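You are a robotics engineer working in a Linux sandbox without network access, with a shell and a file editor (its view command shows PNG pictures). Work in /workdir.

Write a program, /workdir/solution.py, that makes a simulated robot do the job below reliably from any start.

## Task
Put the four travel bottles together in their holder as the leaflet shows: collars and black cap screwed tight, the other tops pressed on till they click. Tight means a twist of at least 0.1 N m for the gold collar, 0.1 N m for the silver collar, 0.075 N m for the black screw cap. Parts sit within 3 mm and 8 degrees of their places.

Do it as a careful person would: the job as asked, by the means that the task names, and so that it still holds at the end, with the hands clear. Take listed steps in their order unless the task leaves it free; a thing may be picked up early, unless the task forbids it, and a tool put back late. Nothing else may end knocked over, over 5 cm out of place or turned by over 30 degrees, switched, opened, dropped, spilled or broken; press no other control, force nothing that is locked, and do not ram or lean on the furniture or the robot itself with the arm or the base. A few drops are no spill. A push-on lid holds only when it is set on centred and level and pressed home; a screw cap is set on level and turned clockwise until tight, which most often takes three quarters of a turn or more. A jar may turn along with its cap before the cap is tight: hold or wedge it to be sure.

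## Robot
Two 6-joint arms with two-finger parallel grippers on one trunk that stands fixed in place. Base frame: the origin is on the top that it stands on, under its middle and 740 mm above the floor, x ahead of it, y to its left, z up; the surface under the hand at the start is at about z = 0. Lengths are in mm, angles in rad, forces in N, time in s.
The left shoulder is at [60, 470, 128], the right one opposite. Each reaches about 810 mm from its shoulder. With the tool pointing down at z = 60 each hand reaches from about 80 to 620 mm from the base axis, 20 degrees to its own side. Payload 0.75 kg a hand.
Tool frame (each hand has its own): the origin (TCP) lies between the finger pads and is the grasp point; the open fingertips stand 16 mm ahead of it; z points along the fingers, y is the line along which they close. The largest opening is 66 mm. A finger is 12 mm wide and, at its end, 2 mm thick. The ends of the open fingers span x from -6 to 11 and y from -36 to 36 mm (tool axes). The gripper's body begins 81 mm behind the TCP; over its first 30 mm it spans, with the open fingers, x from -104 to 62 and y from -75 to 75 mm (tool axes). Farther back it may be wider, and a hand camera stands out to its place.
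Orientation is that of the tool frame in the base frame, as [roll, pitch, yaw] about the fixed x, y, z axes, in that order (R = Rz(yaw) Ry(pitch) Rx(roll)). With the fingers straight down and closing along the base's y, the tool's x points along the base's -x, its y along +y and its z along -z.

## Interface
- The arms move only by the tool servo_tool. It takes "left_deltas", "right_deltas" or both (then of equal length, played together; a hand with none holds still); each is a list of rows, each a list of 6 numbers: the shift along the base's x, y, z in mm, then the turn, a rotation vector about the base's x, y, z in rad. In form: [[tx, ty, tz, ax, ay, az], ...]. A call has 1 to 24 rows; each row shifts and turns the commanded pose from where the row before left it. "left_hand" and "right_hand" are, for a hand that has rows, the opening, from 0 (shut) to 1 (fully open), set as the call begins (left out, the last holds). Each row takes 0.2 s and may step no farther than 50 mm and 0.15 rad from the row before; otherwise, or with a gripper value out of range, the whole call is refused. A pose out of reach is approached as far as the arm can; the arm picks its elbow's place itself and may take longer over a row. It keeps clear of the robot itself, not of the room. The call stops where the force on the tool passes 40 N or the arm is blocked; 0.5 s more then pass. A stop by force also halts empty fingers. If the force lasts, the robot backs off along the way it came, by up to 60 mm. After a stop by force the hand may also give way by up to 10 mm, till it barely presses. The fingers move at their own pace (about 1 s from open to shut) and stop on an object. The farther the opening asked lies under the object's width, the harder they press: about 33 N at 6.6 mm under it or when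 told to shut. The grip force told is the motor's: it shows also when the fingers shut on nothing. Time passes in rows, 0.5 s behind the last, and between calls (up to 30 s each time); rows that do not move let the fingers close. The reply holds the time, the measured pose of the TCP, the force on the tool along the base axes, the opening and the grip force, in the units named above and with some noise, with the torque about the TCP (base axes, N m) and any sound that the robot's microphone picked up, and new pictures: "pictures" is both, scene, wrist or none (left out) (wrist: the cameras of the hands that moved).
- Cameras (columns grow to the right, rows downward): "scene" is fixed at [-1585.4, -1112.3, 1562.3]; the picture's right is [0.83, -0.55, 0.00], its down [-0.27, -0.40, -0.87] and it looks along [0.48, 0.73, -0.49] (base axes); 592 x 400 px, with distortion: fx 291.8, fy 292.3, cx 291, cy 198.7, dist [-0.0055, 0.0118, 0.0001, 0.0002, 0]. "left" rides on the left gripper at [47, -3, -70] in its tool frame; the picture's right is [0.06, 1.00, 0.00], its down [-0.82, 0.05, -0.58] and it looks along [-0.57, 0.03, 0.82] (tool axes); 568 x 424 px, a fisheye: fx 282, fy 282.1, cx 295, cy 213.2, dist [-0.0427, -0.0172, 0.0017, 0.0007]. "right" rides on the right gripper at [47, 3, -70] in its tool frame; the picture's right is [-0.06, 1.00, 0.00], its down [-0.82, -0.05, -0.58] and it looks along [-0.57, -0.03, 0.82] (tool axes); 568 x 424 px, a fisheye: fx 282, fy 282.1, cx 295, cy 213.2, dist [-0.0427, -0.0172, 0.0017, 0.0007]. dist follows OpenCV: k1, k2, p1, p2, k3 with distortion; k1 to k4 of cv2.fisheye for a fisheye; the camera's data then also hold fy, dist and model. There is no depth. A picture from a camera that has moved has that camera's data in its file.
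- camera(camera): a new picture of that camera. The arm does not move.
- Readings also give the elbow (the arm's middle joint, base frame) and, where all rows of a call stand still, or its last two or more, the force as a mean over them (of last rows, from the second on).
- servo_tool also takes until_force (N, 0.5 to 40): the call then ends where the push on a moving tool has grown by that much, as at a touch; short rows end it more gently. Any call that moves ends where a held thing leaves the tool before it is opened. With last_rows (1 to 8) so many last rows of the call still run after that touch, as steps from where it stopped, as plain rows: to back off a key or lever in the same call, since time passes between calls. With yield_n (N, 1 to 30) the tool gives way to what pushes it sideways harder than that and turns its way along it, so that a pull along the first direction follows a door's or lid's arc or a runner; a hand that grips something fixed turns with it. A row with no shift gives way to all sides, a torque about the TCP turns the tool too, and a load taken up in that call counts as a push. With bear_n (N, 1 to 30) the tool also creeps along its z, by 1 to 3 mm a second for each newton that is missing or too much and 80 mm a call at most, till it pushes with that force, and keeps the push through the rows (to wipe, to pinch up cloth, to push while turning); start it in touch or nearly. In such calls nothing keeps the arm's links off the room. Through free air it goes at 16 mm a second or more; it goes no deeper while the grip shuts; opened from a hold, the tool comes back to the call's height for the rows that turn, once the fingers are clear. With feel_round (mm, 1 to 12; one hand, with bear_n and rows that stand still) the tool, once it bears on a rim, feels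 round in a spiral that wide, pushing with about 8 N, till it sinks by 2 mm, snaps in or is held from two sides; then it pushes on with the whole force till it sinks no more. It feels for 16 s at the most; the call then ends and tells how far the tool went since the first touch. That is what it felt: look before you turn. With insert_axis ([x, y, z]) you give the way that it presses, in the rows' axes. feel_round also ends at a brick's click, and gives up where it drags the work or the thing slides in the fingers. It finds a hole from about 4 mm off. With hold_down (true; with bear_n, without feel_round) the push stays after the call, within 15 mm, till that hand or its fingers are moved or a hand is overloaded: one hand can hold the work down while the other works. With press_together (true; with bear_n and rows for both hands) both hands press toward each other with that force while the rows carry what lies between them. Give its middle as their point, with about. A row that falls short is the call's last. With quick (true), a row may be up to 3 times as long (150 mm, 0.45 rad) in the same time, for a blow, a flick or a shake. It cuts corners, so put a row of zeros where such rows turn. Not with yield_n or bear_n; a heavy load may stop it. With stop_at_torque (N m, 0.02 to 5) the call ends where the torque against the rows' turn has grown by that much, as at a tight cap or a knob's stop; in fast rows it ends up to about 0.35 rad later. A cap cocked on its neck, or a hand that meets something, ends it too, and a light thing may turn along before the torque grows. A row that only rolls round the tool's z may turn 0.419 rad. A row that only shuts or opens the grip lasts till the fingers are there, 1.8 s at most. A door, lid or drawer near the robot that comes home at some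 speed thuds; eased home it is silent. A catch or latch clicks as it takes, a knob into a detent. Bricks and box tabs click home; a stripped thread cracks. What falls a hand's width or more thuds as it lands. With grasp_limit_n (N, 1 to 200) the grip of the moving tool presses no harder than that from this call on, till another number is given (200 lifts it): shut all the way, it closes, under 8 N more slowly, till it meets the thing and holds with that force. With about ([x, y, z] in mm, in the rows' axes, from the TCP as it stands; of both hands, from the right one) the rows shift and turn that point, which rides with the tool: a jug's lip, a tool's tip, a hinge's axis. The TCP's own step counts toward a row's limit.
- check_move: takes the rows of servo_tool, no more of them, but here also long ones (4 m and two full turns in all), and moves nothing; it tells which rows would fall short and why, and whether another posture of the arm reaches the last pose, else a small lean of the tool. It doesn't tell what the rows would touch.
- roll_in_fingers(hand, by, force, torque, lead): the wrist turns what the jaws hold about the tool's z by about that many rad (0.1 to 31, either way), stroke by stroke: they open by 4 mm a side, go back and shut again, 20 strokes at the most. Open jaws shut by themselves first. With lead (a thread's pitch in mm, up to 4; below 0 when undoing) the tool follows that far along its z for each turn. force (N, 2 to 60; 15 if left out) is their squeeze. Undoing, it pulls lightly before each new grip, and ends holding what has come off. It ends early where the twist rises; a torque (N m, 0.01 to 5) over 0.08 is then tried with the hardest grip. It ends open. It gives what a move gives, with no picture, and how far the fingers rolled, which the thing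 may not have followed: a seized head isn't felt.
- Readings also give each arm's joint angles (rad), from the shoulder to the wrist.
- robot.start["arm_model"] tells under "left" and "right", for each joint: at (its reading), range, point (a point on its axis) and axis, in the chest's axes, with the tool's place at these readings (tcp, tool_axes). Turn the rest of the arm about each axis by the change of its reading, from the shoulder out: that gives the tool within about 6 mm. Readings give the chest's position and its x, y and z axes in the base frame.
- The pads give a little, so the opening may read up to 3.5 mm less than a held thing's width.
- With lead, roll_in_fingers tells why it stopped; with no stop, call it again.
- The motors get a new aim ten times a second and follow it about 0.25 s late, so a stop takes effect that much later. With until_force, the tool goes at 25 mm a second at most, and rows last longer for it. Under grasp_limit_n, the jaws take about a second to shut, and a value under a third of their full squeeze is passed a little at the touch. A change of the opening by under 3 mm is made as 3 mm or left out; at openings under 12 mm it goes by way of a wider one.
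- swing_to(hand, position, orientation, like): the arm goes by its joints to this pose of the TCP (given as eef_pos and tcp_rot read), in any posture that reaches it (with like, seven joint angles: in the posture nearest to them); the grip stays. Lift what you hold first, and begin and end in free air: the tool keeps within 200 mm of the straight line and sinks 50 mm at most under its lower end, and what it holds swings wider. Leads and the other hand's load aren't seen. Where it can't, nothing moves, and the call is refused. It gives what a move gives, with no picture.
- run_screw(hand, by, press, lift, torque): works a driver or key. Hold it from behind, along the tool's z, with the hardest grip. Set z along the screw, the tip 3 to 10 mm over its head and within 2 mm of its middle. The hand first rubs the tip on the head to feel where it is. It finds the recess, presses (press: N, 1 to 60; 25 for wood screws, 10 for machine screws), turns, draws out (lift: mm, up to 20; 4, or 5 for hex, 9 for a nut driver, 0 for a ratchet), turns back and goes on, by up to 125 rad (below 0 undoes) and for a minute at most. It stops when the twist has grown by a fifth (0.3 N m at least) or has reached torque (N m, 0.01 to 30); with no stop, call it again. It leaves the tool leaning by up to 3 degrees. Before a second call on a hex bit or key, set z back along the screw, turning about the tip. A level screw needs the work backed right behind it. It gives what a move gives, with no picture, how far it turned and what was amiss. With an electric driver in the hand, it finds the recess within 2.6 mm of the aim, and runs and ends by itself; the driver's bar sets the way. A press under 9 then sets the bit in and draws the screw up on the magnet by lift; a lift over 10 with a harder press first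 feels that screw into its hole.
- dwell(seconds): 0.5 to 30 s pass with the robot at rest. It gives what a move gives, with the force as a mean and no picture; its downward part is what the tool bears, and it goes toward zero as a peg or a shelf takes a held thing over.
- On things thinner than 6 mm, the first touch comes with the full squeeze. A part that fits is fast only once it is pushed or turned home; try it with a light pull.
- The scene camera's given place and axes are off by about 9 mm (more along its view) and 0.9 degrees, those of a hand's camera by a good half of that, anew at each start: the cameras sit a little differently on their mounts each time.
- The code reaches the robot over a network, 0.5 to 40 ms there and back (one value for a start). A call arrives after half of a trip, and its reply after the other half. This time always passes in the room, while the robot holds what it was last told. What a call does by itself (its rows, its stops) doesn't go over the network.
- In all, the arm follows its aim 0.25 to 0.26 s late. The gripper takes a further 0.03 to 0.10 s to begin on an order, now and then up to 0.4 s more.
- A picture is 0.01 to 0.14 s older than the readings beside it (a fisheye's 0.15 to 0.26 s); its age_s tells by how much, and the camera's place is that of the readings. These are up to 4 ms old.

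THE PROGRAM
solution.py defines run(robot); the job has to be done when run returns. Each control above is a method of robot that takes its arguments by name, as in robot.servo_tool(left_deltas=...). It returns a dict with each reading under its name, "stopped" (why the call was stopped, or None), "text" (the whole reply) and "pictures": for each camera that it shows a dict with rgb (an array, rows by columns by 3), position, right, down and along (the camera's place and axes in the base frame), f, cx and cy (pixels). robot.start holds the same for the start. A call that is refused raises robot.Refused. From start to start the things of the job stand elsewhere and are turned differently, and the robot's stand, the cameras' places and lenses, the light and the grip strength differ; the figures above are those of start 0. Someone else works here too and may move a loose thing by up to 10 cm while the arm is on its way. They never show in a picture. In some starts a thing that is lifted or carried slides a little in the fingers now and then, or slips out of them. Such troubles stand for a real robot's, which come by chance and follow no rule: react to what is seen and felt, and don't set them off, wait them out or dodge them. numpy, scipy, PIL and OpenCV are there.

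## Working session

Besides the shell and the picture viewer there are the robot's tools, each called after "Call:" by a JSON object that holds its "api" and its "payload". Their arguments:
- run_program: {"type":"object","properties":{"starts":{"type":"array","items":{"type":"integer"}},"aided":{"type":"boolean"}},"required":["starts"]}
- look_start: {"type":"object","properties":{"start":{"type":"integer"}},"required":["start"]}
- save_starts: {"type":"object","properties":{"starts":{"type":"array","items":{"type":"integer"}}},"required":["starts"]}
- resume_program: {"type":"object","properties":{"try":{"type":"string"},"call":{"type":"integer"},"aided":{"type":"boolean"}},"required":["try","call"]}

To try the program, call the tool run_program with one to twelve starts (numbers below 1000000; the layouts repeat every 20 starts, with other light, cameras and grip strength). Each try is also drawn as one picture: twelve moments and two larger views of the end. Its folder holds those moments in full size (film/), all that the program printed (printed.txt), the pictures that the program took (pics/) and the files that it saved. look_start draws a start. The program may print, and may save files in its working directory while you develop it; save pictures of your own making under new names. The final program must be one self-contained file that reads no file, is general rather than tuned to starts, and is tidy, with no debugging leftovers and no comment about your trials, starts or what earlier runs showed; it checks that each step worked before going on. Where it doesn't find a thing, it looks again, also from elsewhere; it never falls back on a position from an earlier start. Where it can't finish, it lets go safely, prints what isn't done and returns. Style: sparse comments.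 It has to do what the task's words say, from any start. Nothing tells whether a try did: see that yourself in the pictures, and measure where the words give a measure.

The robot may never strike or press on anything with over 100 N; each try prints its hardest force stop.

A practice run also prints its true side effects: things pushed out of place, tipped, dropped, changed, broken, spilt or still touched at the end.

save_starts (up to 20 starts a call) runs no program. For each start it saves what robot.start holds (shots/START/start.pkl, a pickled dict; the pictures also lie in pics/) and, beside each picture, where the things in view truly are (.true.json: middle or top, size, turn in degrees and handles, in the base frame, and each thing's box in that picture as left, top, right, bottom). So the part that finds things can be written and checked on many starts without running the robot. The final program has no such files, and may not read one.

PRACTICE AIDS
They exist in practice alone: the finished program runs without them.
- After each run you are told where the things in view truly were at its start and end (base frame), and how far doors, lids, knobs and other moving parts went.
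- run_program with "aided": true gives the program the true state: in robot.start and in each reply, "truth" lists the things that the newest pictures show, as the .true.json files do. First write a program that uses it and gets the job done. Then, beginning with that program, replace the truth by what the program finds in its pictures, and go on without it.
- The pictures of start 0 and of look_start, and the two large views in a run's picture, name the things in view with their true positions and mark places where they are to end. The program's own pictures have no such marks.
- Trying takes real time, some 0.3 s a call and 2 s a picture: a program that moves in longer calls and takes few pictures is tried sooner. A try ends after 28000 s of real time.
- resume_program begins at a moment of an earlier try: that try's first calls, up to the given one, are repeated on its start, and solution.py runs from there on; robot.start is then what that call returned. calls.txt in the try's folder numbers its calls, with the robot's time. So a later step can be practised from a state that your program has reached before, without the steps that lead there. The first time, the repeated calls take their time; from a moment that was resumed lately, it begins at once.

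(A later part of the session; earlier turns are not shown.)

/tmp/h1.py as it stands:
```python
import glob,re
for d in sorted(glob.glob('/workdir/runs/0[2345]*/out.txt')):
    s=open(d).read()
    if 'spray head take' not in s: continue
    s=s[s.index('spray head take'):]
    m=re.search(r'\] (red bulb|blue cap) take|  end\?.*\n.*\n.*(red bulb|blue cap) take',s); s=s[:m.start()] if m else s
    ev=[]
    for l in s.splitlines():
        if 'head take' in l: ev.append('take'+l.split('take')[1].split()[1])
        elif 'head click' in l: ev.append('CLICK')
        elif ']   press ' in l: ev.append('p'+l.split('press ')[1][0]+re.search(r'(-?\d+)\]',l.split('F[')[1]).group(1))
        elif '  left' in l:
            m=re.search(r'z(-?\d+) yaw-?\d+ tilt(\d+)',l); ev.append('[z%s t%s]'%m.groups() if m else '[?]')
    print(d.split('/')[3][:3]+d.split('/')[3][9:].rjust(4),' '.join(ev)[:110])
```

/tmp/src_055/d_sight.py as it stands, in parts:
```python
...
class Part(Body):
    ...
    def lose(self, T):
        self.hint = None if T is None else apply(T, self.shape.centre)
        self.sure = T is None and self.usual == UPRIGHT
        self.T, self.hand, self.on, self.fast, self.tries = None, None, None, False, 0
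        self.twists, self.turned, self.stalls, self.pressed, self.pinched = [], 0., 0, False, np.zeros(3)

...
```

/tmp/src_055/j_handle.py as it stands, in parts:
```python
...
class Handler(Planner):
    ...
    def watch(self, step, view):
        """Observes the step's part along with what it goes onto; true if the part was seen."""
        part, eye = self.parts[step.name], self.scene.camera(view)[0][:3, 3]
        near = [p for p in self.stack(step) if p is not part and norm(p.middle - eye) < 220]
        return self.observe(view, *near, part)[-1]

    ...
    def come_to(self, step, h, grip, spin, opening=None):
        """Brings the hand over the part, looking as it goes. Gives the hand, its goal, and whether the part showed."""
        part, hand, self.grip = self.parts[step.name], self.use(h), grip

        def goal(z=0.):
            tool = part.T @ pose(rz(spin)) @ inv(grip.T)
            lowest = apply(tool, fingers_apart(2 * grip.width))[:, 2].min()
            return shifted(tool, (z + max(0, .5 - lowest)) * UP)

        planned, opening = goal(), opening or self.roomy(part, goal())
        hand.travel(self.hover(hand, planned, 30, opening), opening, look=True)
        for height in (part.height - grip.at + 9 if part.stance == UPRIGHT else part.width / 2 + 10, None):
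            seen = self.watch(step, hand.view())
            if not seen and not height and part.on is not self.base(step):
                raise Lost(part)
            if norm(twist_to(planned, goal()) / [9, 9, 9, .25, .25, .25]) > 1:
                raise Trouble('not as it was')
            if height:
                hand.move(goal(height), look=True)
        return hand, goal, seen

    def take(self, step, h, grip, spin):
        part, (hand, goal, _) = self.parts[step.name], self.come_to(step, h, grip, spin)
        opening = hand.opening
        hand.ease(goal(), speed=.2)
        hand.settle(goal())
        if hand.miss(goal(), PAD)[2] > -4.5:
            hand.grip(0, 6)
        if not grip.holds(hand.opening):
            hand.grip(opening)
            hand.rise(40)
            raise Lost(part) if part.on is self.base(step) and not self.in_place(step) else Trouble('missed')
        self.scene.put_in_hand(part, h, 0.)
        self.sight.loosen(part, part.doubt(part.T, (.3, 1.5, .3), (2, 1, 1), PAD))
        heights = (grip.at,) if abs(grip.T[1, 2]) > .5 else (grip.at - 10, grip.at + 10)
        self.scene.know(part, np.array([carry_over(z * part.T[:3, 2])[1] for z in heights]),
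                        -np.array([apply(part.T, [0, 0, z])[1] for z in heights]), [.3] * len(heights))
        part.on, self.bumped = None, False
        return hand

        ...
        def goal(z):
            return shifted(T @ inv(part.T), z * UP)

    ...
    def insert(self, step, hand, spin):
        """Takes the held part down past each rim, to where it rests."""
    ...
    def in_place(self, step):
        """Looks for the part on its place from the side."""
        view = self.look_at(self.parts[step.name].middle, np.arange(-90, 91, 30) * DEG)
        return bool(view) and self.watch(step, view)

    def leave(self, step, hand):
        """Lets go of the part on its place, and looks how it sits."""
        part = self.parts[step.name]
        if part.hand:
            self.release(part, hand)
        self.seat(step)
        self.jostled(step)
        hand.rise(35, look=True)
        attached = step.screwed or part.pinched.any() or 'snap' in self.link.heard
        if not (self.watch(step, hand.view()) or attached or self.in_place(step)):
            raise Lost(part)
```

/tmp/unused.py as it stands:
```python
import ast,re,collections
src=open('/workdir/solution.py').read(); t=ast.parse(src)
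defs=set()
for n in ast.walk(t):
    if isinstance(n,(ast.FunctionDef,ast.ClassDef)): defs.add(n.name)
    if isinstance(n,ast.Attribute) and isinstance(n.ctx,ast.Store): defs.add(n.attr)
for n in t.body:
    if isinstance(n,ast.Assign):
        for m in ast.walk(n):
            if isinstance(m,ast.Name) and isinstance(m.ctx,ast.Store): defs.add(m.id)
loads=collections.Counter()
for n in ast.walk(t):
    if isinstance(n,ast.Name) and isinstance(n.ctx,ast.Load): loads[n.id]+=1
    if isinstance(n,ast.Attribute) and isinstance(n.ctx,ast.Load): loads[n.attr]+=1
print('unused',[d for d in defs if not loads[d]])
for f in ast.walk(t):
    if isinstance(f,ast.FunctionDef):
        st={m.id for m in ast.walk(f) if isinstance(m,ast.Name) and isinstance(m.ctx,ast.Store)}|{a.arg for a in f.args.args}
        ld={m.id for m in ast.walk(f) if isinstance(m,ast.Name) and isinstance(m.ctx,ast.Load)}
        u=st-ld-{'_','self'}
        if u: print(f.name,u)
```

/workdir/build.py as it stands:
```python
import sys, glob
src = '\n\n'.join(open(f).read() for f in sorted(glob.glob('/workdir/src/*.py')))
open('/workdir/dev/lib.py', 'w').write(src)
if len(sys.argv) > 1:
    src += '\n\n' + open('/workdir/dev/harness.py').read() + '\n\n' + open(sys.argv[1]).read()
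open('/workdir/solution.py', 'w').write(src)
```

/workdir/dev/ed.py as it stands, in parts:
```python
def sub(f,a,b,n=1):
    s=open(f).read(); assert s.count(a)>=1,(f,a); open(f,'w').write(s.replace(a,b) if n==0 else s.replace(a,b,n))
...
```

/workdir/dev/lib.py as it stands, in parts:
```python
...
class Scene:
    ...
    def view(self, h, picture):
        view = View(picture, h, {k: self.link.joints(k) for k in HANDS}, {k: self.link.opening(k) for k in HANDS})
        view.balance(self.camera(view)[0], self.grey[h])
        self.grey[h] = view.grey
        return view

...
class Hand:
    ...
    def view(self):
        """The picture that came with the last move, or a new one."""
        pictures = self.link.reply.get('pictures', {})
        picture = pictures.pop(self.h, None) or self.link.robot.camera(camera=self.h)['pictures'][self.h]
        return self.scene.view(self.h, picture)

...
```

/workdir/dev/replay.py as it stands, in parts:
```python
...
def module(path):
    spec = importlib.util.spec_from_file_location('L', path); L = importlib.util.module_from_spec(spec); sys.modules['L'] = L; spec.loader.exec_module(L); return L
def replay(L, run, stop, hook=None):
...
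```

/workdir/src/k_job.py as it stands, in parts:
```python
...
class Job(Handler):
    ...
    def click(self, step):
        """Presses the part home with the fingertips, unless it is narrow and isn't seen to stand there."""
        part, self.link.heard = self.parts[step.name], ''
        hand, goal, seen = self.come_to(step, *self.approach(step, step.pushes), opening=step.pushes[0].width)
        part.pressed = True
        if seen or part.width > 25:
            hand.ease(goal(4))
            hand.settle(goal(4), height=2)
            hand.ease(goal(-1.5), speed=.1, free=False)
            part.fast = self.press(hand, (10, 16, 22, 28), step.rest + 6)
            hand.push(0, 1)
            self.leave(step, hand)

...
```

Call:
{"api": "run_program", "payload": {"starts": [318,282,320,321,322,323,324,325,326,327,328,330], "aided": true}}

```text
start 318: the program ran to its end; ended at 360 s after 200 calls; force stops 0; side effects: none; picture: runs/055_start318/film.png
truly, at the start (base frame, mm): spray bottle middle [216.0, 223.0, 37.0], turned 34.0 degrees; dropper bottle middle [354.0, 323.0, 34.0], turned -166.0 degrees; roller bottle middle [282.0, -130.0, 37.0], turned 114.0 degrees; dabber bottle middle [57.0, 147.0, 27.0], turned 131.0 degrees; spray pump middle [250.0, -253.0, 51.0], turned -90.0 degrees; pipette middle [250.0, -298.0, 49.0], turned -90.0 degrees; gold collar middle [272.0, -496.0, 7.0], turned 171.0 degrees; spray head middle [89.0, -59.0, 7.0], turned 21.0 degrees; blue cap middle [11.0, -305.0, 17.0], turned 129.0 degrees; silver collar middle [277.0, -43.0, 7.0], turned -140.0 degrees; red bulb middle [241.0, 80.0, 9.0], turned -7.0 degrees; roller ball middle [339.0, -114.0, 7.0], turned -140.0 degrees; black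 screw cap middle [106.0, -288.0, 11.0], turned 50.0 degrees; glass stopper middle [250.0, -388.0, 64.0], turned -90.0 degrees; bottle leaflet middle [496.0, -9.0, 133.0], turned -87.0 degrees; perfume box middle [570.0, -440.0, 63.0], turned -89.0 degrees
truly, at the end (base frame, mm): spray bottle middle [190.0, 60.0, 45.0], turned 0.0 degrees; dropper bottle middle [354.0, 323.0, 34.0], turned -166.0 degrees; roller bottle middle [282.0, -130.0, 37.0], turned 114.0 degrees; dabber bottle middle [57.0, 147.0, 27.0], turned 131.0 degrees; spray pump middle [189.0, 61.0, 63.0], turned -65.0 degrees; pipette middle [250.0, -298.0, 49.0], turned -90.0 degrees; gold collar middle [190.0, 60.0, 80.0], turned 82.0 degrees; spray head middle [189.0, 61.0, 106.0], turned -22.0 degrees; blue cap middle [11.0, -305.0, 17.0], turned 129.0 degrees; silver collar middle [277.0, -43.0, 7.0], turned -140.0 degrees; red bulb middle [241.0, 80.0, 9.0], turned -7.0 degrees; roller ball middle [339.0, -114.0, 7.0], turned -140.0 degrees; black screw cap middle [106.0, -288.0, 11.0], turned 50.0 degrees; glass stopper middle [250.0, -388.0, 64.0], turned -90.0 degrees; perfume box middle [570.0, -440.0, 63.0], turned -89.0 degrees; perfume box middle [570.0, -518.0, 63.0], turned -92.0 degrees

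start 282: the program ran to its end; ended at 388 s after 203 calls; force stops 0; side effects: none; picture: runs/055_start282/film.png
truly, at the start (base frame, mm): spray bottle middle [124.0, 193.0, 37.0], turned 160.0 degrees; dropper bottle middle [123.0, -6.0, 34.0], turned 22.0 degrees; roller bottle middle [375.0, 295.0, 37.0], turned 6.0 degrees; dabber bottle middle [279.0, 296.0, 27.0], turned 120.0 degrees; spray pump middle [300.0, -203.0, 51.0], turned -90.0 degrees; pipette middle [300.0, -248.0, 49.0], turned -90.0 degrees; gold collar middle [227.0, -419.0, 7.0], turned 127.0 degrees; spray head middle [265.0, -333.0, 7.0], turned -33.0 degrees; blue cap middle [176.0, -305.0, 17.0], turned -57.0 degrees; silver collar middle [373.0, 25.0, 7.0], turned 80.0 degrees; red bulb middle [368.0, 104.0, 9.0], turned -15.0 degrees; roller ball middle [173.0, -77.0, 7.0], turned -85.0 degrees; black screw cap middle [403.0, -162.0, 11.0], turned -134.0 degrees; glass stopper middle [300.0, -338.0, 64.0], turned -90.0 degrees; bottle leaflet middle [540.0, 95.0, 133.0], turned -93.0 degrees; perfume box middle [620.0, -390.0, 63.0], turned -89.0 degrees
truly, at the end (base frame, mm): spray bottle middle [240.0, 110.0, 45.0], turned -180.0 degrees; dropper bottle middle [123.0, -6.0, 34.0], turned 22.0 degrees; dabber bottle middle [279.0, 296.0, 27.0], turned 120.0 degrees; spray pump middle [240.0, 110.0, 63.0], turned 89.0 degrees; pipette middle [300.0, -248.0, 49.0], turned -90.0 degrees; gold collar middle [240.0, 110.0, 80.0], turned 169.0 degrees; spray head middle [240.0, 110.0, 106.0], turned 85.0 degrees; blue cap middle [176.0, -305.0, 17.0], turned -57.0 degrees; silver collar middle [373.0, 25.0, 7.0], turned 80.0 degrees; red bulb middle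 [368.0, 104.0, 9.0], turned -15.0 degrees; roller ball middle [173.0, -77.0, 7.0], turned -85.0 degrees; black screw cap middle [403.0, -162.0, 11.0], turned -134.0 degrees; glass stopper middle [300.0, -338.0, 64.0], turned -90.0 degrees; perfume box middle [620.0, -468.0, 63.0], turned -92.0 degrees; perfume box middle [620.0, -546.0, 55.0], turned -88.0 degrees; perfume box middle [620.0, -390.0, 63.0], turned -89.0 degrees

start 320: the program ran to its end; ended at 345 s after 184 calls; force stops 0; side effects: none; picture: runs/055_start320/film.png
truly, at the start (base frame, mm): spray bottle middle [425.0, -16.0, 37.0], turned 166.0 degrees; dropper bottle middle [235.0, 13.0, 34.0], turned 124.0 degrees; roller bottle middle [357.0, -87.0, 37.0], turned -92.0 degrees; dabber bottle middle [369.0, 64.0, 27.0], turned -19.0 degrees; spray pump middle [350.0, -303.0, 51.0], turned -90.0 degrees; pipette middle [350.0, -348.0, 49.0], turned -90.0 degrees; gold collar middle [553.0, -352.0, 7.0], turned 139.0 degrees; spray head middle [127.0, -56.0, 7.0], turned -122.0 degrees; blue cap middle [403.0, -427.0, 17.0], turned 68.0 degrees; silver collar middle [383.0, 147.0, 7.0], turned -143.0 degrees; red bulb middle [427.0, -186.0, 9.0], turned -10.0 degrees; roller ball middle [455.0, -284.0, 7.0], turned -92.0 degrees; black screw cap middle [347.0, -191.0, 11.0], turned -135.0 degrees; glass stopper middle [350.0, -438.0, 64.0], turned -90.0 degrees; bottle leaflet middle [599.0, -80.0, 133.0], turned -90.0 degrees
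truly, at the end (base frame, mm): spray bottle middle [290.0, 10.0, 45.0], turned -180.0 degrees; dropper bottle middle [235.0, 13.0, 34.0], turned 124.0 degrees; roller bottle middle [357.0, -87.0, 37.0], turned -92.0 degrees; dabber bottle middle [369.0, 64.0, 27.0], turned -19.0 degrees; spray pump middle [290.0, 10.0, 63.0], turned -62.0 degrees; pipette middle [350.0, -348.0, 49.0], turned -90.0 degrees; gold collar middle [290.0, 10.0, 80.0], turned -140.0 degrees; spray head middle [290.0, 10.0, 106.0], turned -62.0 degrees; blue cap middle [403.0, -427.0, 17.0], turned 68.0 degrees; silver collar middle [383.0, 147.0, 7.0], turned -143.0 degrees; red bulb middle [427.0, -186.0, 9.0], turned -10.0 degrees; roller ball middle [455.0, -284.0, 7.0], turned -92.0 degrees; black screw cap middle [347.0, -191.0, 11.0], turned -135.0 degrees; glass stopper middle [350.0, -438.0, 64.0], turned -90.0 degrees

start 321: the program ran to its end; ended at 370 s after 194 calls; force stops 0; side effects: none; picture: runs/055_start321/film.png
truly, at the start (base frame, mm): spray bottle middle [237.0, 236.0, 37.0], turned 9.0 degrees; dropper bottle middle [324.0, 422.0, 34.0], turned 172.0 degrees; roller bottle middle [450.0, 288.0, 37.0], turned -4.0 degrees; dabber bottle middle [144.0, -2.0, 27.0], turned 150.0 degrees; spray pump middle [350.0, -153.0, 51.0], turned -90.0 degrees; pipette middle [350.0, -198.0, 49.0], turned -90.0 degrees; gold collar middle [129.0, 94.0, 7.0], turned -98.0 degrees; blue cap middle [359.0, 56.0, 17.0], turned -77.0 degrees; silver collar middle [436.0, -53.0, 7.0], turned -11.0 degrees; red bulb middle [295.0, 356.0, 9.0], turned 115.0 degrees; roller ball middle [259.0, -166.0, 7.0], turned 84.0 degrees; black screw cap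 middle [125.0, -336.0, 11.0], turned -167.0 degrees; glass stopper middle [350.0, -288.0, 64.0], turned -90.0 degrees; bottle leaflet middle [603.0, -15.0, 133.0], turned -89.0 degrees; perfume box middle [670.0, -340.0, 63.0], turned -89.0 degrees
truly, at the end (base frame, mm): spray bottle middle [290.0, 160.0, 45.0], turned 0.0 degrees; dropper bottle middle [324.0, 422.0, 34.0], turned 172.0 degrees; roller bottle middle [450.0, 288.0, 37.0], turned -4.0 degrees; dabber bottle middle [144.0, -2.0, 27.0], turned 150.0 degrees; spray pump middle [290.0, 160.0, 63.0], turned 21.0 degrees; pipette middle [350.0, -198.0, 49.0], turned -90.0 degrees; gold collar middle [290.0, 160.0, 80.0], turned 110.0 degrees; spray head middle [290.0, 160.0, 106.0], turned -56.0 degrees; blue cap middle [359.0, 56.0, 17.0], turned -77.0 degrees; silver collar middle [436.0, -53.0, 7.0], turned -11.0 degrees; red bulb middle [295.0, 356.0, 9.0], turned 115.0 degrees; roller ball middle [259.0, -166.0, 7.0], turned 84.0 degrees; black screw cap middle [125.0, -336.0, 11.0], turned -167.0 degrees; glass stopper middle [350.0, -288.0, 64.0], turned -90.0 degrees

start 322: the program ran to its end; ended at 389 s after 202 calls; force stops 0; side effects: none; picture: runs/055_start322/film.png
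truly, at the start (base frame, mm): spray bottle middle [124.0, 193.0, 37.0], turned 160.0 degrees; dropper bottle middle [123.0, -6.0, 34.0], turned 22.0 degrees; roller bottle middle [375.0, 295.0, 37.0], turned 6.0 degrees; dabber bottle middle [279.0, 296.0, 27.0], turned 120.0 degrees; spray pump middle [300.0, -203.0, 51.0], turned -90.0 degrees; pipette middle [300.0, -248.0, 49.0], turned -90.0 degrees; gold collar middle [227.0, -419.0, 7.0], turned 127.0 degrees; spray head middle [265.0, -333.0, 7.0], turned -33.0 degrees; blue cap middle [176.0, -305.0, 17.0], turned -57.0 degrees; silver collar middle [373.0, 25.0, 7.0], turned 80.0 degrees; red bulb middle [368.0, 104.0, 9.0], turned -15.0 degrees; roller ball middle [173.0, -77.0, 7.0], turned -85.0 degrees; black screw cap middle [403.0, -162.0, 11.0], turned -134.0 degrees; glass stopper middle [300.0, -338.0, 64.0], turned -90.0 degrees; bottle leaflet middle [540.0, 95.0, 133.0], turned -93.0 degrees; perfume box middle [620.0, -390.0, 63.0], turned -89.0 degrees
truly, at the end (base frame, mm): spray bottle middle [240.0, 110.0, 45.0], turned -179.0 degrees; dropper bottle middle [123.0, -6.0, 34.0], turned 22.0 degrees; dabber bottle middle [279.0, 296.0, 27.0], turned 120.0 degrees; spray pump middle [240.0, 110.0, 63.0], turned 151.0 degrees; pipette middle [300.0, -248.0, 49.0], turned -90.0 degrees; gold collar middle [240.0, 110.0, 80.0], turned 170.0 degrees; spray head middle [240.0, 110.0, 106.0], turned 106.0 degrees; blue cap middle [176.0, -305.0, 17.0], turned -57.0 degrees; silver collar middle [373.0, 25.0, 7.0], turned 80.0 degrees; red bulb middle [368.0, 104.0, 9.0], turned -15.0 degrees; roller ball middle [173.0, -77.0, 7.0], turned -85.0 degrees; black screw cap middle [403.0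, -162.0, 11.0], turned -134.0 degrees; glass stopper middle [300.0, -338.0, 64.0], turned -90.0 degrees; perfume box middle [620.0, -468.0, 63.0], turned -92.0 degrees; perfume box middle [620.0, -546.0, 55.0], turned -88.0 degrees; perfume box middle [620.0, -390.0, 63.0], turned -89.0 degrees

start 323: the program ran to its end; ended at 383 s after 208 calls; force stops 0; side effects: none; picture: runs/055_start323/film.png
truly, at the start (base frame, mm): spray bottle middle [343.0, 204.0, 37.0], turned 26.0 degrees; dropper bottle middle [235.0, -44.0, 34.0], turned -22.0 degrees; roller bottle middle [508.0, 406.0, 37.0], turned 130.0 degrees; spray pump middle [350.0, -153.0, 51.0], turned -90.0 degrees; pipette middle [350.0, -198.0, 49.0], turned -90.0 degrees; gold collar middle [448.0, -223.0, 7.0], turned 179.0 degrees; spray head middle [439.0, -22.0, 7.0], turned 18.0 degrees; blue cap middle [240.0, -188.0, 17.0], turned 11.0 degrees; silver collar middle [378.0, 37.0, 7.0], turned 57.0 degrees; red bulb middle [442.0, 397.0, 9.0], turned -149.0 degrees; roller ball middle [414.0, -235.0, 7.0], turned 40.0 degrees; black screw cap middle [382.0, 104.0, 11.0], turned 154.0 degrees; glass stopper middle [350.0, -288.0, 64.0], turned -90.0 degrees; bottle leaflet middle [587.0, 50.0, 133.0], turned -95.0 degrees
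truly, at the end (base frame, mm): spray bottle middle [290.0, 160.0, 45.0], turned -1.0 degrees; dropper bottle middle [235.0, -44.0, 34.0], turned -22.0 degrees; roller bottle middle [508.0, 406.0, 37.0], turned 130.0 degrees; dabber bottle middle [97.0, 148.0, 27.0], turned 44.0 degrees; spray pump middle [290.0, 160.0, 63.0], turned -168.0 degrees; pipette middle [350.0, -198.0, 49.0], turned -90.0 degrees; gold collar middle [290.0, 160.0, 80.0], turned 101.0 degrees; spray head middle [290.0, 160.0, 106.0], turned 15.0 degrees; blue cap middle [240.0, -188.0, 17.0], turned 11.0 degrees; silver collar middle [378.0, 37.0, 7.0], turned 57.0 degrees; black screw cap middle [382.0, 104.0, 11.0], turned 154.0 degrees; glass stopper middle [350.0, -288.0, 64.0], turned -90.0 degrees

start 324: the program ran to its end; ended at 344 s after 183 calls; force stops 0; side effects: none; picture: runs/055_start324/film.png
truly, at the start (base frame, mm): spray bottle middle [427.0, 373.0, 37.0], turned 100.0 degrees; dropper bottle middle [392.0, 34.0, 34.0], turned 173.0 degrees; roller bottle middle [237.0, 369.0, 37.0], turned -156.0 degrees; dabber bottle middle [244.0, 248.0, 27.0], turned 168.0 degrees; spray pump middle [350.0, -153.0, 51.0], turned -90.0 degrees; pipette middle [350.0, -198.0, 49.0], turned -90.0 degrees; gold collar middle [169.0, 28.0, 7.0], turned 47.0 degrees; spray head middle [528.0, -217.0, 7.0], turned 150.0 degrees; blue cap middle [450.0, -90.0, 17.0], turned -35.0 degrees; silver collar middle [340.0, -42.0, 7.0], turned 28.0 degrees; red bulb middle [409.0, 452.0, 9.0], turned -78.0 degrees; roller ball middle [217.0, -39.0, 7.0], turned 52.0 degrees; black screw cap middle [276.0, -333.0, 11.0], turned -73.0 degrees; glass stopper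 middle [350.0, -288.0, 64.0], turned -90.0 degrees; bottle leaflet middle [599.0, 70.0, 133.0], turned -90.0 degrees
truly, at the end (base frame, mm): spray bottle middle [290.0, 160.0, 45.0], turned 91.0 degrees; dropper bottle middle [392.0, 34.0, 34.0], turned 173.0 degrees; roller bottle middle [237.0, 369.0, 37.0], turned -156.0 degrees; dabber bottle middle [244.0, 248.0, 27.0], turned 168.0 degrees; spray pump middle [290.0, 160.0, 63.0], turned -130.0 degrees; pipette middle [350.0, -198.0, 49.0], turned -90.0 degrees; gold collar middle [290.0, 160.0, 80.0], turned -124.0 degrees; spray head middle [290.0, 160.0, 105.0], turned -178.0 degrees; blue cap middle [450.0, -90.0, 17.0], turned -35.0 degrees; silver collar middle [340.0, -42.0, 7.0], turned 28.0 degrees; red bulb middle [409.0, 452.0, 9.0], turned -78.0 degrees; roller ball middle [217.0, -39.0, 7.0], turned 52.0 degrees; black screw cap middle [276.0, -333.0, 11.0], turned -73.0 degrees; glass stopper middle [350.0, -288.0, 64.0], turned -90.0 degrees

start 325: the program ran to its end; ended at 431 s after 228 calls; force stops 0; side effects: none; picture: runs/055_start325/film.png
truly, at the start (base frame, mm): spray bottle middle [395.0, 60.0, 37.0], turned -126.0 degrees; dropper bottle middle [187.0, 201.0, 34.0], turned 22.0 degrees; roller bottle middle [149.0, 330.0, 37.0], turned 144.0 degrees; dabber bottle middle [193.0, 26.0, 27.0], turned -110.0 degrees; spray pump middle [350.0, -253.0, 51.0], turned -90.0 degrees; pipette middle [350.0, -298.0, 49.0], turned -90.0 degrees; gold collar middle [170.0, -27.0, 7.0], turned 89.0 degrees; spray head middle [177.0, -143.0, 7.0], turned -149.0 degrees; blue cap middle [369.0, -156.0, 17.0], turned 167.0 degrees; silver collar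 middle [306.0, 243.0, 7.0], turned -10.0 degrees; red bulb middle [247.0, 181.0, 9.0], turned -49.0 degrees; roller ball middle [247.0, -352.0, 7.0], turned -45.0 degrees; black screw cap middle [496.0, -345.0, 11.0], turned -32.0 degrees; glass stopper middle [350.0, -388.0, 64.0], turned -90.0 degrees; bottle leaflet middle [573.0, -69.0, 133.0], turned -87.0 degrees; perfume box middle [670.0, -440.0, 63.0], turned -89.0 degrees
truly, at the end (base frame, mm): spray bottle middle [291.0, 60.0, 45.0], turned -180.0 degrees; dropper bottle middle [187.0, 201.0, 34.0], turned 22.0 degrees; roller bottle middle [149.0, 330.0, 37.0], turned 144.0 degrees; dabber bottle middle [193.0, 26.0, 27.0], turned -110.0 degrees; spray pump middle [290.0, 59.0, 63.0], turned -92.0 degrees; pipette middle [350.0, -298.0, 49.0], turned -90.0 degrees; gold collar middle [291.0, 60.0, 80.0], turned -75.0 degrees; spray head middle [290.0, 59.0, 106.0], turned -118.0 degrees; blue cap middle [369.0, -156.0, 17.0], turned 167.0 degrees; silver collar middle [306.0, 243.0, 7.0], turned -10.0 degrees; red bulb middle [247.0, 181.0, 9.0], turned -49.0 degrees; roller ball middle [247.0, -352.0, 7.0], turned -45.0 degrees; black screw cap middle [496.0, -345.0, 11.0], turned -32.0 degrees; glass stopper middle [350.0, -388.0, 64.0], turned -90.0 degrees

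start 326: the program ran to its end; ended at 321 s after 175 calls; force stops 0; side effects: none; picture: runs/055_start326/film.png
truly, at the start (base frame, mm): spray bottle middle [265.0, 157.0, 37.0], turned -113.0 degrees; dropper bottle middle [86.0, 183.0, 34.0], turned 123.0 degrees; roller bottle middle [304.0, -22.0, 37.0], turned 84.0 degrees; dabber bottle middle [301.0, 44.0, 27.0], turned -1.0 degrees; spray pump middle [300.0, -303.0, 51.0], turned -90.0 degrees; pipette middle [300.0, -348.0, 49.0], turned -90.0 degrees; gold collar middle [344.0, -226.0, 7.0], turned -143.0 degrees; spray head middle [292.0, -94.0, 7.0], turned -52.0 degrees; blue cap middle [167.0, -215.0, 17.0], turned 140.0 degrees; silver collar middle [311.0, 229.0, 7.0], turned 138.0 degrees; red bulb middle [355.0, -67.0, 9.0], turned -129.0 degrees; roller ball middle [174.0, -274.0, 7.0], turned 47.0 degrees; black screw cap middle [157.0, -10.0, 11.0], turned -95.0 degrees; glass stopper middle [300.0, -438.0, 64.0], turned -90.0 degrees; bottle leaflet middle [518.0, 14.0, 133.0], turned -86.0 degrees
truly, at the end (base frame, mm): spray bottle middle [240.0, 10.0, 45.0], turned -90.0 degrees; dropper bottle middle [86.0, 183.0, 34.0], turned 123.0 degrees; roller bottle middle [304.0, -22.0, 37.0], turned 84.0 degrees; dabber bottle middle [301.0, 44.0, 27.0], turned -1.0 degrees; pipette middle [300.0, -348.0, 49.0], turned -90.0 degrees; gold collar middle [240.0, 10.0, 80.0], turned 58.0 degrees; spray head middle [240.0, 9.0, 105.0], turned -157.0 degrees; blue cap middle [167.0, -215.0, 17.0], turned 140.0 degrees; silver collar middle [311.0, 229.0, 7.0], turned 138.0 degrees; red bulb middle [355.0, -67.0, 9.0], turned -129.0 degrees; roller ball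 middle [174.0, -274.0, 7.0], turned 47.0 degrees; black screw cap middle [157.0, -10.0, 11.0], turned -95.0 degrees; glass stopper middle [300.0, -438.0, 64.0], turned -90.0 degrees; perfume box middle [620.0, -490.0, 63.0], turned -89.0 degrees; perfume box middle [620.0, -568.0, 63.0], turned -92.0 degrees

start 327: the program ran to its end; ended at 359 s after 190 calls; force stops 0; side effects: none; picture: runs/055_start327/film.png
truly, at the start (base frame, mm): spray bottle middle [295.0, 356.0, 37.0], turned 131.0 degrees; dropper bottle middle [353.0, 4.0, 34.0], turned -24.0 degrees; roller bottle middle [179.0, 307.0, 37.0], turned -55.0 degrees; dabber bottle middle [239.0, -101.0, 27.0], turned 12.0 degrees; spray pump middle [350.0, -253.0, 51.0], turned -90.0 degrees; pipette middle [350.0, -298.0, 49.0], turned -90.0 degrees; gold collar middle [225.0, -354.0, 7.0], turned 102.0 degrees; spray head middle [392.0, -303.0, 7.0], turned -63.0 degrees; blue cap middle [387.0, -195.0, 17.0], turned 100.0 degrees; silver collar middle [178.0, -95.0, 7.0], turned 170.0 degrees; red bulb middle [239.0, 102.0, 9.0], turned 158.0 degrees; roller ball middle [406.0, -94.0, 7.0], turned -123.0 degrees; black screw cap middle [239.0, -43.0, 11.0], turned 84.0 degrees; glass stopper middle [350.0, -388.0, 64.0], turned -90.0 degrees; bottle leaflet middle [575.0, 5.0, 133.0], turned -83.0 degrees; perfume box middle [670.0, -440.0, 63.0], turned -89.0 degrees
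truly, at the end (base frame, mm): spray bottle middle [290.0, 60.0, 45.0], turned 90.0 degrees; dropper bottle middle [353.0, 4.0, 34.0], turned -24.0 degrees; roller bottle middle [179.0, 307.0, 37.0], turned -55.0 degrees; dabber bottle middle [239.0, -101.0, 27.0], turned 12.0 degrees; spray pump middle [290.0, 60.0, 63.0], turned -129.0 degrees; pipette middle [350.0, -298.0, 49.0], turned -90.0 degrees; gold collar middle [290.0, 60.0, 80.0], turned -154.0 degrees; spray head middle [290.0, 60.0, 106.0], turned 3.0 degrees; blue cap middle [387.0, -195.0, 17.0], turned 100.0 degrees; silver collar middle [178.0, -95.0, 7.0], turned 170.0 degrees; red bulb middle [239.0, 102.0, 9.0], turned 158.0 degrees; roller ball middle [406.0, -94.0, 7.0], turned -123.0 degrees; black screw cap middle [239.0, -43.0, 11.0], turned 84.0 degrees; glass stopper middle [350.0, -388.0, 64.0], turned -90.0 degrees

start 328: the program ran to its end; ended at 357 s after 191 calls; force stops 0; side effects: none; picture: runs/055_start328/film.png
truly, at the start (base frame, mm): spray bottle middle [199.0, 188.0, 37.0], turned -68.0 degrees; dropper bottle middle [181.0, 358.0, 34.0], turned -105.0 degrees; roller bottle middle [237.0, 64.0, 37.0], turned -87.0 degrees; dabber bottle middle [376.0, 214.0, 27.0], turned 151.0 degrees; spray pump middle [350.0, -253.0, 51.0], turned -90.0 degrees; pipette middle [350.0, -298.0, 49.0], turned -90.0 degrees; gold collar middle [355.0, 44.0, 7.0], turned 55.0 degrees; spray head middle [220.0, -126.0, 7.0], turned -124.0 degrees; blue cap middle [259.0, -253.0, 17.0], turned 12.0 degrees; silver collar middle [421.0, 311.0, 7.0], turned 65.0 degrees; red bulb middle [317.0, 166.0, 9.0], turned 34.0 degrees; roller ball middle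 [222.0, -102.0, 7.0], turned 180.0 degrees; black screw cap middle [183.0, -405.0, 11.0], turned 60.0 degrees; glass stopper middle [350.0, -388.0, 64.0], turned -90.0 degrees; bottle leaflet middle [523.0, -36.0, 133.0], turned -91.0 degrees
truly, at the end (base frame, mm): spray bottle middle [290.0, 60.0, 45.0], turned -89.0 degrees; dropper bottle middle [181.0, 358.0, 34.0], turned -105.0 degrees; roller bottle middle [237.0, 64.0, 37.0], turned -87.0 degrees; dabber bottle middle [376.0, 214.0, 27.0], turned 151.0 degrees; spray pump middle [290.0, 60.0, 63.0], turned -72.0 degrees; pipette middle [350.0, -298.0, 49.0], turned -90.0 degrees; gold collar middle [290.0, 60.0, 80.0], turned -40.0 degrees; spray head middle [290.0, 60.0, 106.0], turned -109.0 degrees; blue cap middle [259.0, -253.0, 17.0], turned 12.0 degrees; silver collar middle [421.0, 311.0, 7.0], turned 65.0 degrees; red bulb middle [317.0, 166.0, 9.0], turned 34.0 degrees; roller ball middle [222.0, -102.0, 7.0], turned 180.0 degrees; black screw cap middle [183.0, -405.0, 11.0], turned 60.0 degrees; glass stopper middle [350.0, -388.0, 64.0], turned -90.0 degrees

start 330: the program ran to its end; ended at 420 s after 220 calls; force stops 0; side effects: none; picture: runs/055_start330/film.png
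truly, at the start (base frame, mm): spray bottle middle [248.0, 466.0, 37.0], turned 15.0 degrees; dropper bottle middle [328.0, 304.0, 34.0], turned -85.0 degrees; roller bottle middle [333.0, 59.0, 37.0], turned 55.0 degrees; spray pump middle [300.0, -152.0, 51.0], turned -90.0 degrees; pipette middle [300.0, -197.0, 49.0], turned -90.0 degrees; gold collar middle [123.0, 158.0, 7.0], turned 119.0 degrees; spray head middle [397.0, -124.0, 7.0], turned -132.0 degrees; blue cap middle [384.0, -260.0, 17.0], turned -86.0 degrees; silver collar middle [401.0, 343.0, 7.0], turned -147.0 degrees; red bulb middle [272.0, 274.0, 9.0], turned -144.0 degrees; roller ball middle [315.0, -88.0, 7.0], turned 162.0 degrees; glass stopper middle [300.0, -287.0, 64.0], turned -90.0 degrees; perfume box middle [620.0, -418.0, 63.0], turned -92.0 degrees; perfume box middle [620.0, -496.0, 55.0], turned -88.0 degrees; perfume box middle [620.0, -340.0, 63.0], turned -89.0 degrees
truly, at the end (base frame, mm): spray bottle middle [240.0, 160.0, 45.0], turned 0.0 degrees; dropper bottle middle [328.0, 304.0, 34.0], turned -85.0 degrees; roller bottle middle [333.0, 59.0, 37.0], turned 55.0 degrees; dabber bottle middle [78.0, 49.0, 27.0], turned 57.0 degrees; spray pump middle [240.0, 160.0, 63.0], turned 59.0 degrees; pipette middle [300.0, -197.0, 49.0], turned -90.0 degrees; gold collar middle [240.0, 160.0, 80.0], turned -54.0 degrees; spray head middle [240.0, 160.0, 106.0], turned 29.0 degrees; blue cap middle [384.0, -260.0, 17.0], turned -86.0 degrees; silver collar middle [401.0, 343.0, 7.0], turned -147.0 degrees; red bulb middle [272.0, 274.0, 9.0], turned -144.0 degrees; roller ball middle [315.0, -88.0, 7.0], turned 162.0 degrees; black screw cap middle [138.0, -175.0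, 11.0], turned 121.0 degrees; glass stopper middle [300.0, -287.0, 64.0], turned -90.0 degrees; perfume box middle [620.0, -496.0, 55.0], turned -88.0 degrees; perfume box middle [620.0, -418.0, 63.0], turned -92.0 degrees
```

```bash
cd /workdir && sed -i "s/        elif '  left' in l:/        elif 'along' in l: ev.append(l.split('along? ')[1].split()[0])\n        elif '  left' in l:/; s/\[:110\]/[:200]/" /tmp/h1.py; python /tmp/h1.py | grep ^055
```

```text
055 282 take15 take0 pF18 1.60 1.32 [z102 t1] CLICK pT26 [z99 t1]
055 318 take-30 take0 pF19 1.73 1.13 [z102 t1] CLICK pT22 [z99 t1]
055 320 take0 pF10 1.65 0.63 [z102 t0] CLICK take0 pT15 [z99 t1]
055 321 take0 take0 pF18 1.82 1.04 [z102 t0] CLICK pT21 [z99 t0]
055 322 take15 take0 pF11 1.76 0.93 [z103 t0] CLICK take0 pT16 [z99 t0]
055 323 take15 take0 pF14 1.86 1.10 [z103 t0] CLICK pT24 [z99 t1]
055 324 take0 take0 pF14 1.84 1.11 [z103 t1] CLICK pT22 [z98 t2]
055 325 take0 take0 pF17 0.65 1.70 take0 pF10 1.84 0.90 [z102 t3] CLICK pT27 [z99 t1]
055 326 take0 pF15 1.58 0.86 [z102 t2] CLICK pT14 [z98 t2]
055 327 take-15 take0 pF12 1.77 1.06 [z103 t0] CLICK pT25 [z99 t1]
055 328 take0 take0 pF12 1.85 1.31 [z103 t0] CLICK pT20 [z99 t0]
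055 330 take0 take0 pF17 1.08 1.83 take0 pF14 1.71 1.09 [z102 t0] CLICK take0 pT15 [z99 t0]
```

```bash
cd /workdir && for s in 320 322 330; do grep -B2 -A4 "spray head click" runs/055_start$s/out.txt | cut -c1-150; done; cat dev/show.py
```

```text
[165 311s]    along? 0.63 (291 10 z25 yaw-180 tilt1)
[170 318s]   left  [-0.   0.5  4.9] (290 10 z102 yaw-62 tilt0) (290 10 z8 yaw-180 tilt0)
[170 318s] spray head click [290 14 z104 tilt0] (290 10 z102 yaw-62 tilt0)
[171 322s]     unseen spray head (290 10 z102 yaw-62 tilt0)
[172 324s]     unseen spray head (290 10 z102 yaw-62 tilt0)
[172 324s] spray head take right 0 [290 14 z104 tilt0] (290 10 z102 yaw-62 tilt0)
[173 325s]     unseen spray head (290 10 z102 yaw-62 tilt0)
[184 357s]    along? 0.93 (240 110 z20 yaw-179 tilt0)
[189 364s]   left  [0.2 0.1 4.8] (240 110 z103 yaw106 tilt0) (240 110 z8 yaw-179 tilt0)
[189 364s] spray head click [238 108 z104 tilt0] (240 110 z103 yaw106 tilt0)
[191 370s]     unseen spray head (240 110 z103 yaw106 tilt0)
[191 370s] spray head take left 0 [238 108 z103 tilt0] (240 110 z103 yaw106 tilt0)
   TEXT 197 heard: snap
[197 379s]   press True F[ 3 -6 16] M[ 0.15 -0.06  0.08] op 13.0 32N
[202 388s]    along? 1.09 (239 161 z19 yaw0 tilt0)
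[207 395s]   left  [-0.1  0.1  4.9] (240 160 z102 yaw29 tilt0) (240 160 z8 yaw0 tilt0)
[207 395s] spray head click [238 161 z104 tilt0] (240 160 z102 yaw29 tilt0)
[209 400s]     unseen spray head (240 160 z102 yaw29 tilt0)
[209 400s] spray head take left 0 [238 161 z103 tilt0] (240 160 z102 yaw29 tilt0)
   TEXT 215 heard: snap
[215 409s]   press True F[ 2 -2 15] M[ 0.02  0.04 -0.04] op 13.4 33N
"""show.py run idx,idx,... size cols [names] [pad]: overlays of the noted state"""
import sys; sys.path.insert(0,'/workdir/dev')
from rp import *
ims=[]
for run,ids in zip(sys.argv[1].split('+'),sys.argv[2].split('+')):
    sg,V,tr=load2(run); sc=sg.scene; byi={(v.idx,v.h):v for v in V}; LL=looks(run); B={b.name:b for b in sc.bodies}
    for i in map(int,ids.split(',')):
        L=[L for L in LL if L[0]==i]; v=[v for v in V if v.idx>=i][0]; i=v.idx; L=[L for L in LL if L[0]==i]
        if not L: ims.append(zoom(dict(rgb=v.rgb),(150,90,410,350),int(sys.argv[3])/260,.8,grid=0)); continue
        L=L[-1]; set_state(sc,L); names=(sys.argv[5] if len(sys.argv)>5 and sys.argv[5] else L[2]).split(',')
        ims.append(draw(sc,byi[L[0],L[1]],[B[n] for n in names if n in B],box=int(sys.argv[3]),pad=int(sys.argv[6]) if len(sys.argv)>6 else 25,gamma=.8))
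tile(ims,'/tmp/o.png',int(sys.argv[4]))
```

```bash
cd /workdir && python dev/show.py 055_start320+055_start322+055_start330+055_start321 171,172+190,191+208,209+183,184 280 4 "spray head,gold collar" 20
```

```text
(no output)
```

View /tmp/o.png

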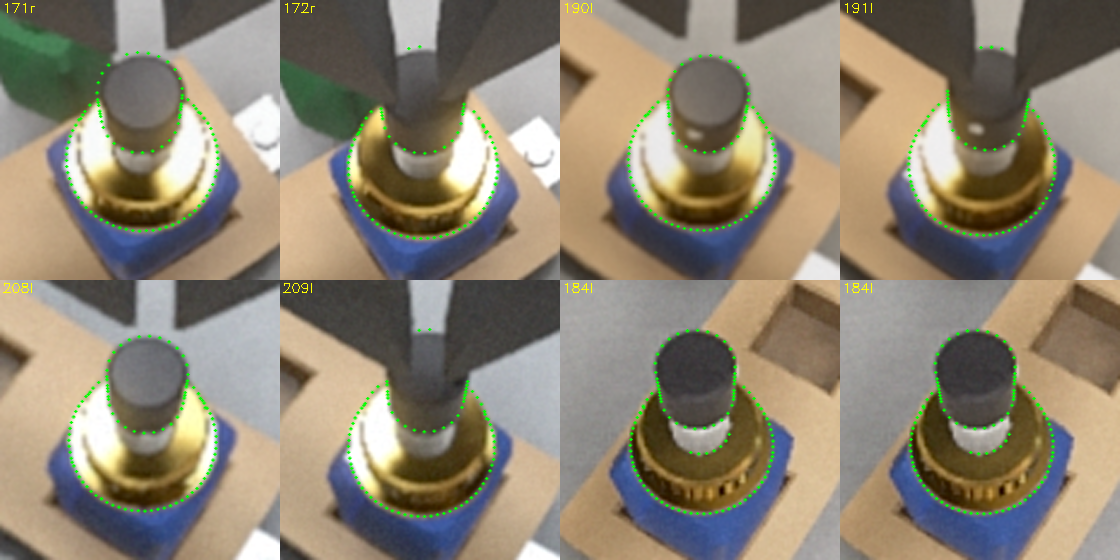

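```bash
cd /workdir && python - <<'E'
import sys; sys.path.insert(0,'dev')
from ed import *
sub('src/j_handle.py','''looking as it goes. Gives the hand, its goal, and whether the part showed."""''','''looking as it goes. Gives the hand and its goal."""''')
sub('src/j_handle.py','''            seen = self.watch(step, hand.view())
''','''            seen = self.watch(step, hand.view())
            part.shown |= seen
''')
sub('src/j_handle.py','return hand, goal, seen','return hand, goal')
sub('src/j_handle.py','part, (hand, goal, _) =','part, (hand, goal) =')
sub('src/j_handle.py','''        if not (self.watch(step, hand.view()) or attached or self.in_place(step)):''','''        part.shown = self.watch(step, hand.view())
        if not (part.shown or attached or self.in_place(step)):''')
sub('src/k_job.py','hand, goal, seen = self.come_to','hand, goal = self.come_to')
sub('src/k_job.py','if seen or part.width > 25','if part.shown or part.width > 25')
sub('src/d_sight.py','self.T, self.hand, self.on, self.fast, self.tries = None, None, None, False, 0','self.T, self.hand, self.on, self.shown, self.fast, self.tries = None, None, None, False, False, 0')
E
grep -A12 "spray head take" runs/041_start298/out.txt | cut -c1-140 | tail -9; cat dev/m_fault.py | sed -n '/^START/,$p'; cat dev/m_tumble.py | sed -n '/^START/,$p'
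```

```text
[450 755s]    along? 0.65 51 (191 60 z25 yaw0 tilt1)
[455 762s]   left FAST [0.3 0.6 8.5] (192 63 z99 yaw54 tilt36) (190 59 z8 yaw0 tilt0)
[455 762s]   end? [-0.99  0.12  0.  ]
[458 773s]   end: [-0.99  0.11  0.  ]
[458 773s] red bulb take left 90 [238 83 z9 tilt90] (241 80 z-1 yaw-7 tilt88)
[466 797s]     in hand off [-0.3  0.   3. ] 1deg [301 5 z31 tilt90] (303 2 z20 yaw96 tilt88)
[472 805s]   set down [298 7 z9 tilt90] (300 5 z-3 yaw96 tilt88)
[472 805s] red bulb take left -60 [298 7 z9 tilt90] (300 5 z-3 yaw96 tilt88)
[480 829s]     unseen red bulb (189 -5 z111 yaw-2 tilt1)
START = int(_os.getcwd().split('start')[-1]) if 'start' in _os.getcwd() else -1
import os as _os, random as _rnd
START = int(_os.getcwd().split('start')[-1]) if 'start' in _os.getcwd() else -1
_names = [s.name for s in STEPS]
_r = _rnd.Random(START)
DROPS = {n: _r.choice((0, _r.uniform(.1, 1), _r.uniform(.3, 1))) for n in _names[:4] + [_names[4 + (START * 3 + k * 3) % 10] for k in range(2)]}
DEAF = {_names[6 + START % 2], _names[11 + START % 3]} if START % 4 == 1 else set()
_travel = Hand.travel
def travel(s, goal, opening=None, look=False):
    p = s.held
    if p and p.name in DROPS:
        f = DROPS.pop(p.name); path = s.route(goal, s.opening)
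        s.arm.run(path[:max(1, int(f * len(path)))], .75)
        log('INJECT drop', p.name, '%.2f' % f, s.tool[:3, 3].round())
        s.grip(min(STROKE, s.opening + 12), 4); s.grip(0, 6)
        raise Blocked('stopped on the way')
    return _travel(s, goal, opening, look)
Hand.travel = travel
CUR = [None]
_call = Link.call
def call(s, *a, **k):
    r = _call(s, *a, **k)
    if CUR[0] in DEAF and 'snap' in s.heard: s.heard = ''; log('INJECT deaf', CUR[0])
    return r
Link.call = call
_co2 = Job.carry_out
FAILED = set()
def co2(d, st):
    CUR[0] = st.name
    if st.bottle in FAILED: return
    try: return _co2(d, st)
    except Trouble:
        FAILED.add(st.bottle or st.name); log('INJECT go on'); d.withdraw()
Job.carry_out = co2
run = harness(run)
START = int(_os.getcwd().split('start')[-1]) if 'start' in _os.getcwd() else -1
import random as _rnd
_r = _rnd.Random(START)
STEPS[:] = [s for s in STEPS if s.name in ('spray bottle', 'dropper bottle', 'spray pump', 'pipette', 'gold collar', 'silver collar', 'spray head')]
DROPS = ['gold collar', 'silver collar', 'spray head'] * (START != 260)
DONE = []
_peck = Job.peck
def peck(d, step, hand, goal, gate, ahead, across):
    if step.shallow and not DONE and START == 260: DONE.append(1); log('INJECT miss'); ahead = 4
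    return _peck(d, step, hand, goal, gate, ahead, across)
Job.peck = peck
_deliver = Job.deliver
def deliver(d, step):
    p = d.parts[step.name]; s = d.hands[p.hand]
    if p.name in DROPS and step is d.due:
        DROPS.remove(p.name)
        for tilt, spot, heading in itertools.product((125, 100, 80, 60), d.free_spots(p)[1:], (0, 30, -30, 60, -60)):
            q = ik(s.h, pose(tool_axes(heading * DEG, tilt * DEG), [*spot, 190 if tilt > 100 else 140]))
            if slack(q) > .1 and s.gap_at(q, s.opening) > 10 and d.room.arm_gap(s.h, q) > 10: s.travel(q); break
        log('INJECT drop', p.name, tilt, s.tool[:3, 3].round())
        s.grip(min(STROKE, s.opening + 20), 4); s.grip(0, 6)
        raise Blocked('stopped on the way')
    return _deliver(d, step)
Job.deliver = deliver
_co2 = Job.carry_out
def co2(d, st):
    try: return _co2(d, st)
    except Trouble: log('INJECT go on'); d.withdraw()
Job.carry_out = co2
run = harness(run)
```

```bash
cd /workdir && awk 'length>120' src/*.py; python build.py dev/m_job.py && cp -r src /tmp/src_056 && python /tmp/unused.py; cd /tmp/w/start260 && timeout 500 python -c "
import sys; sys.path.insert(0,'/workdir/dev'); from replay import *; replay(module('/workdir/solution.py'),'054_start307',120)"; cat out.txt | tail -3
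```

```text
unused ['START', '__getattr__']
a_peck {'d'}
a_leave {'hand', 'r'}
a_again {'r'}
a_stock {'r'}
__init__ {'REC'}
[102 233s]     in hand off [-2.4 -0.   3. ] 1deg [294 66 z36 tilt1] (289 59 z38 yaw-74 tilt3)
[109 242s]   left  [-0.2  0.4  1.2] (290 62 z20 yaw-151 tilt0) (290 60 z8 yaw90 tilt0)
[109 242s] pipette take right 0 [357 -294 z13 tilt1] (350 -298 z12 yaw-90 tilt0)
```

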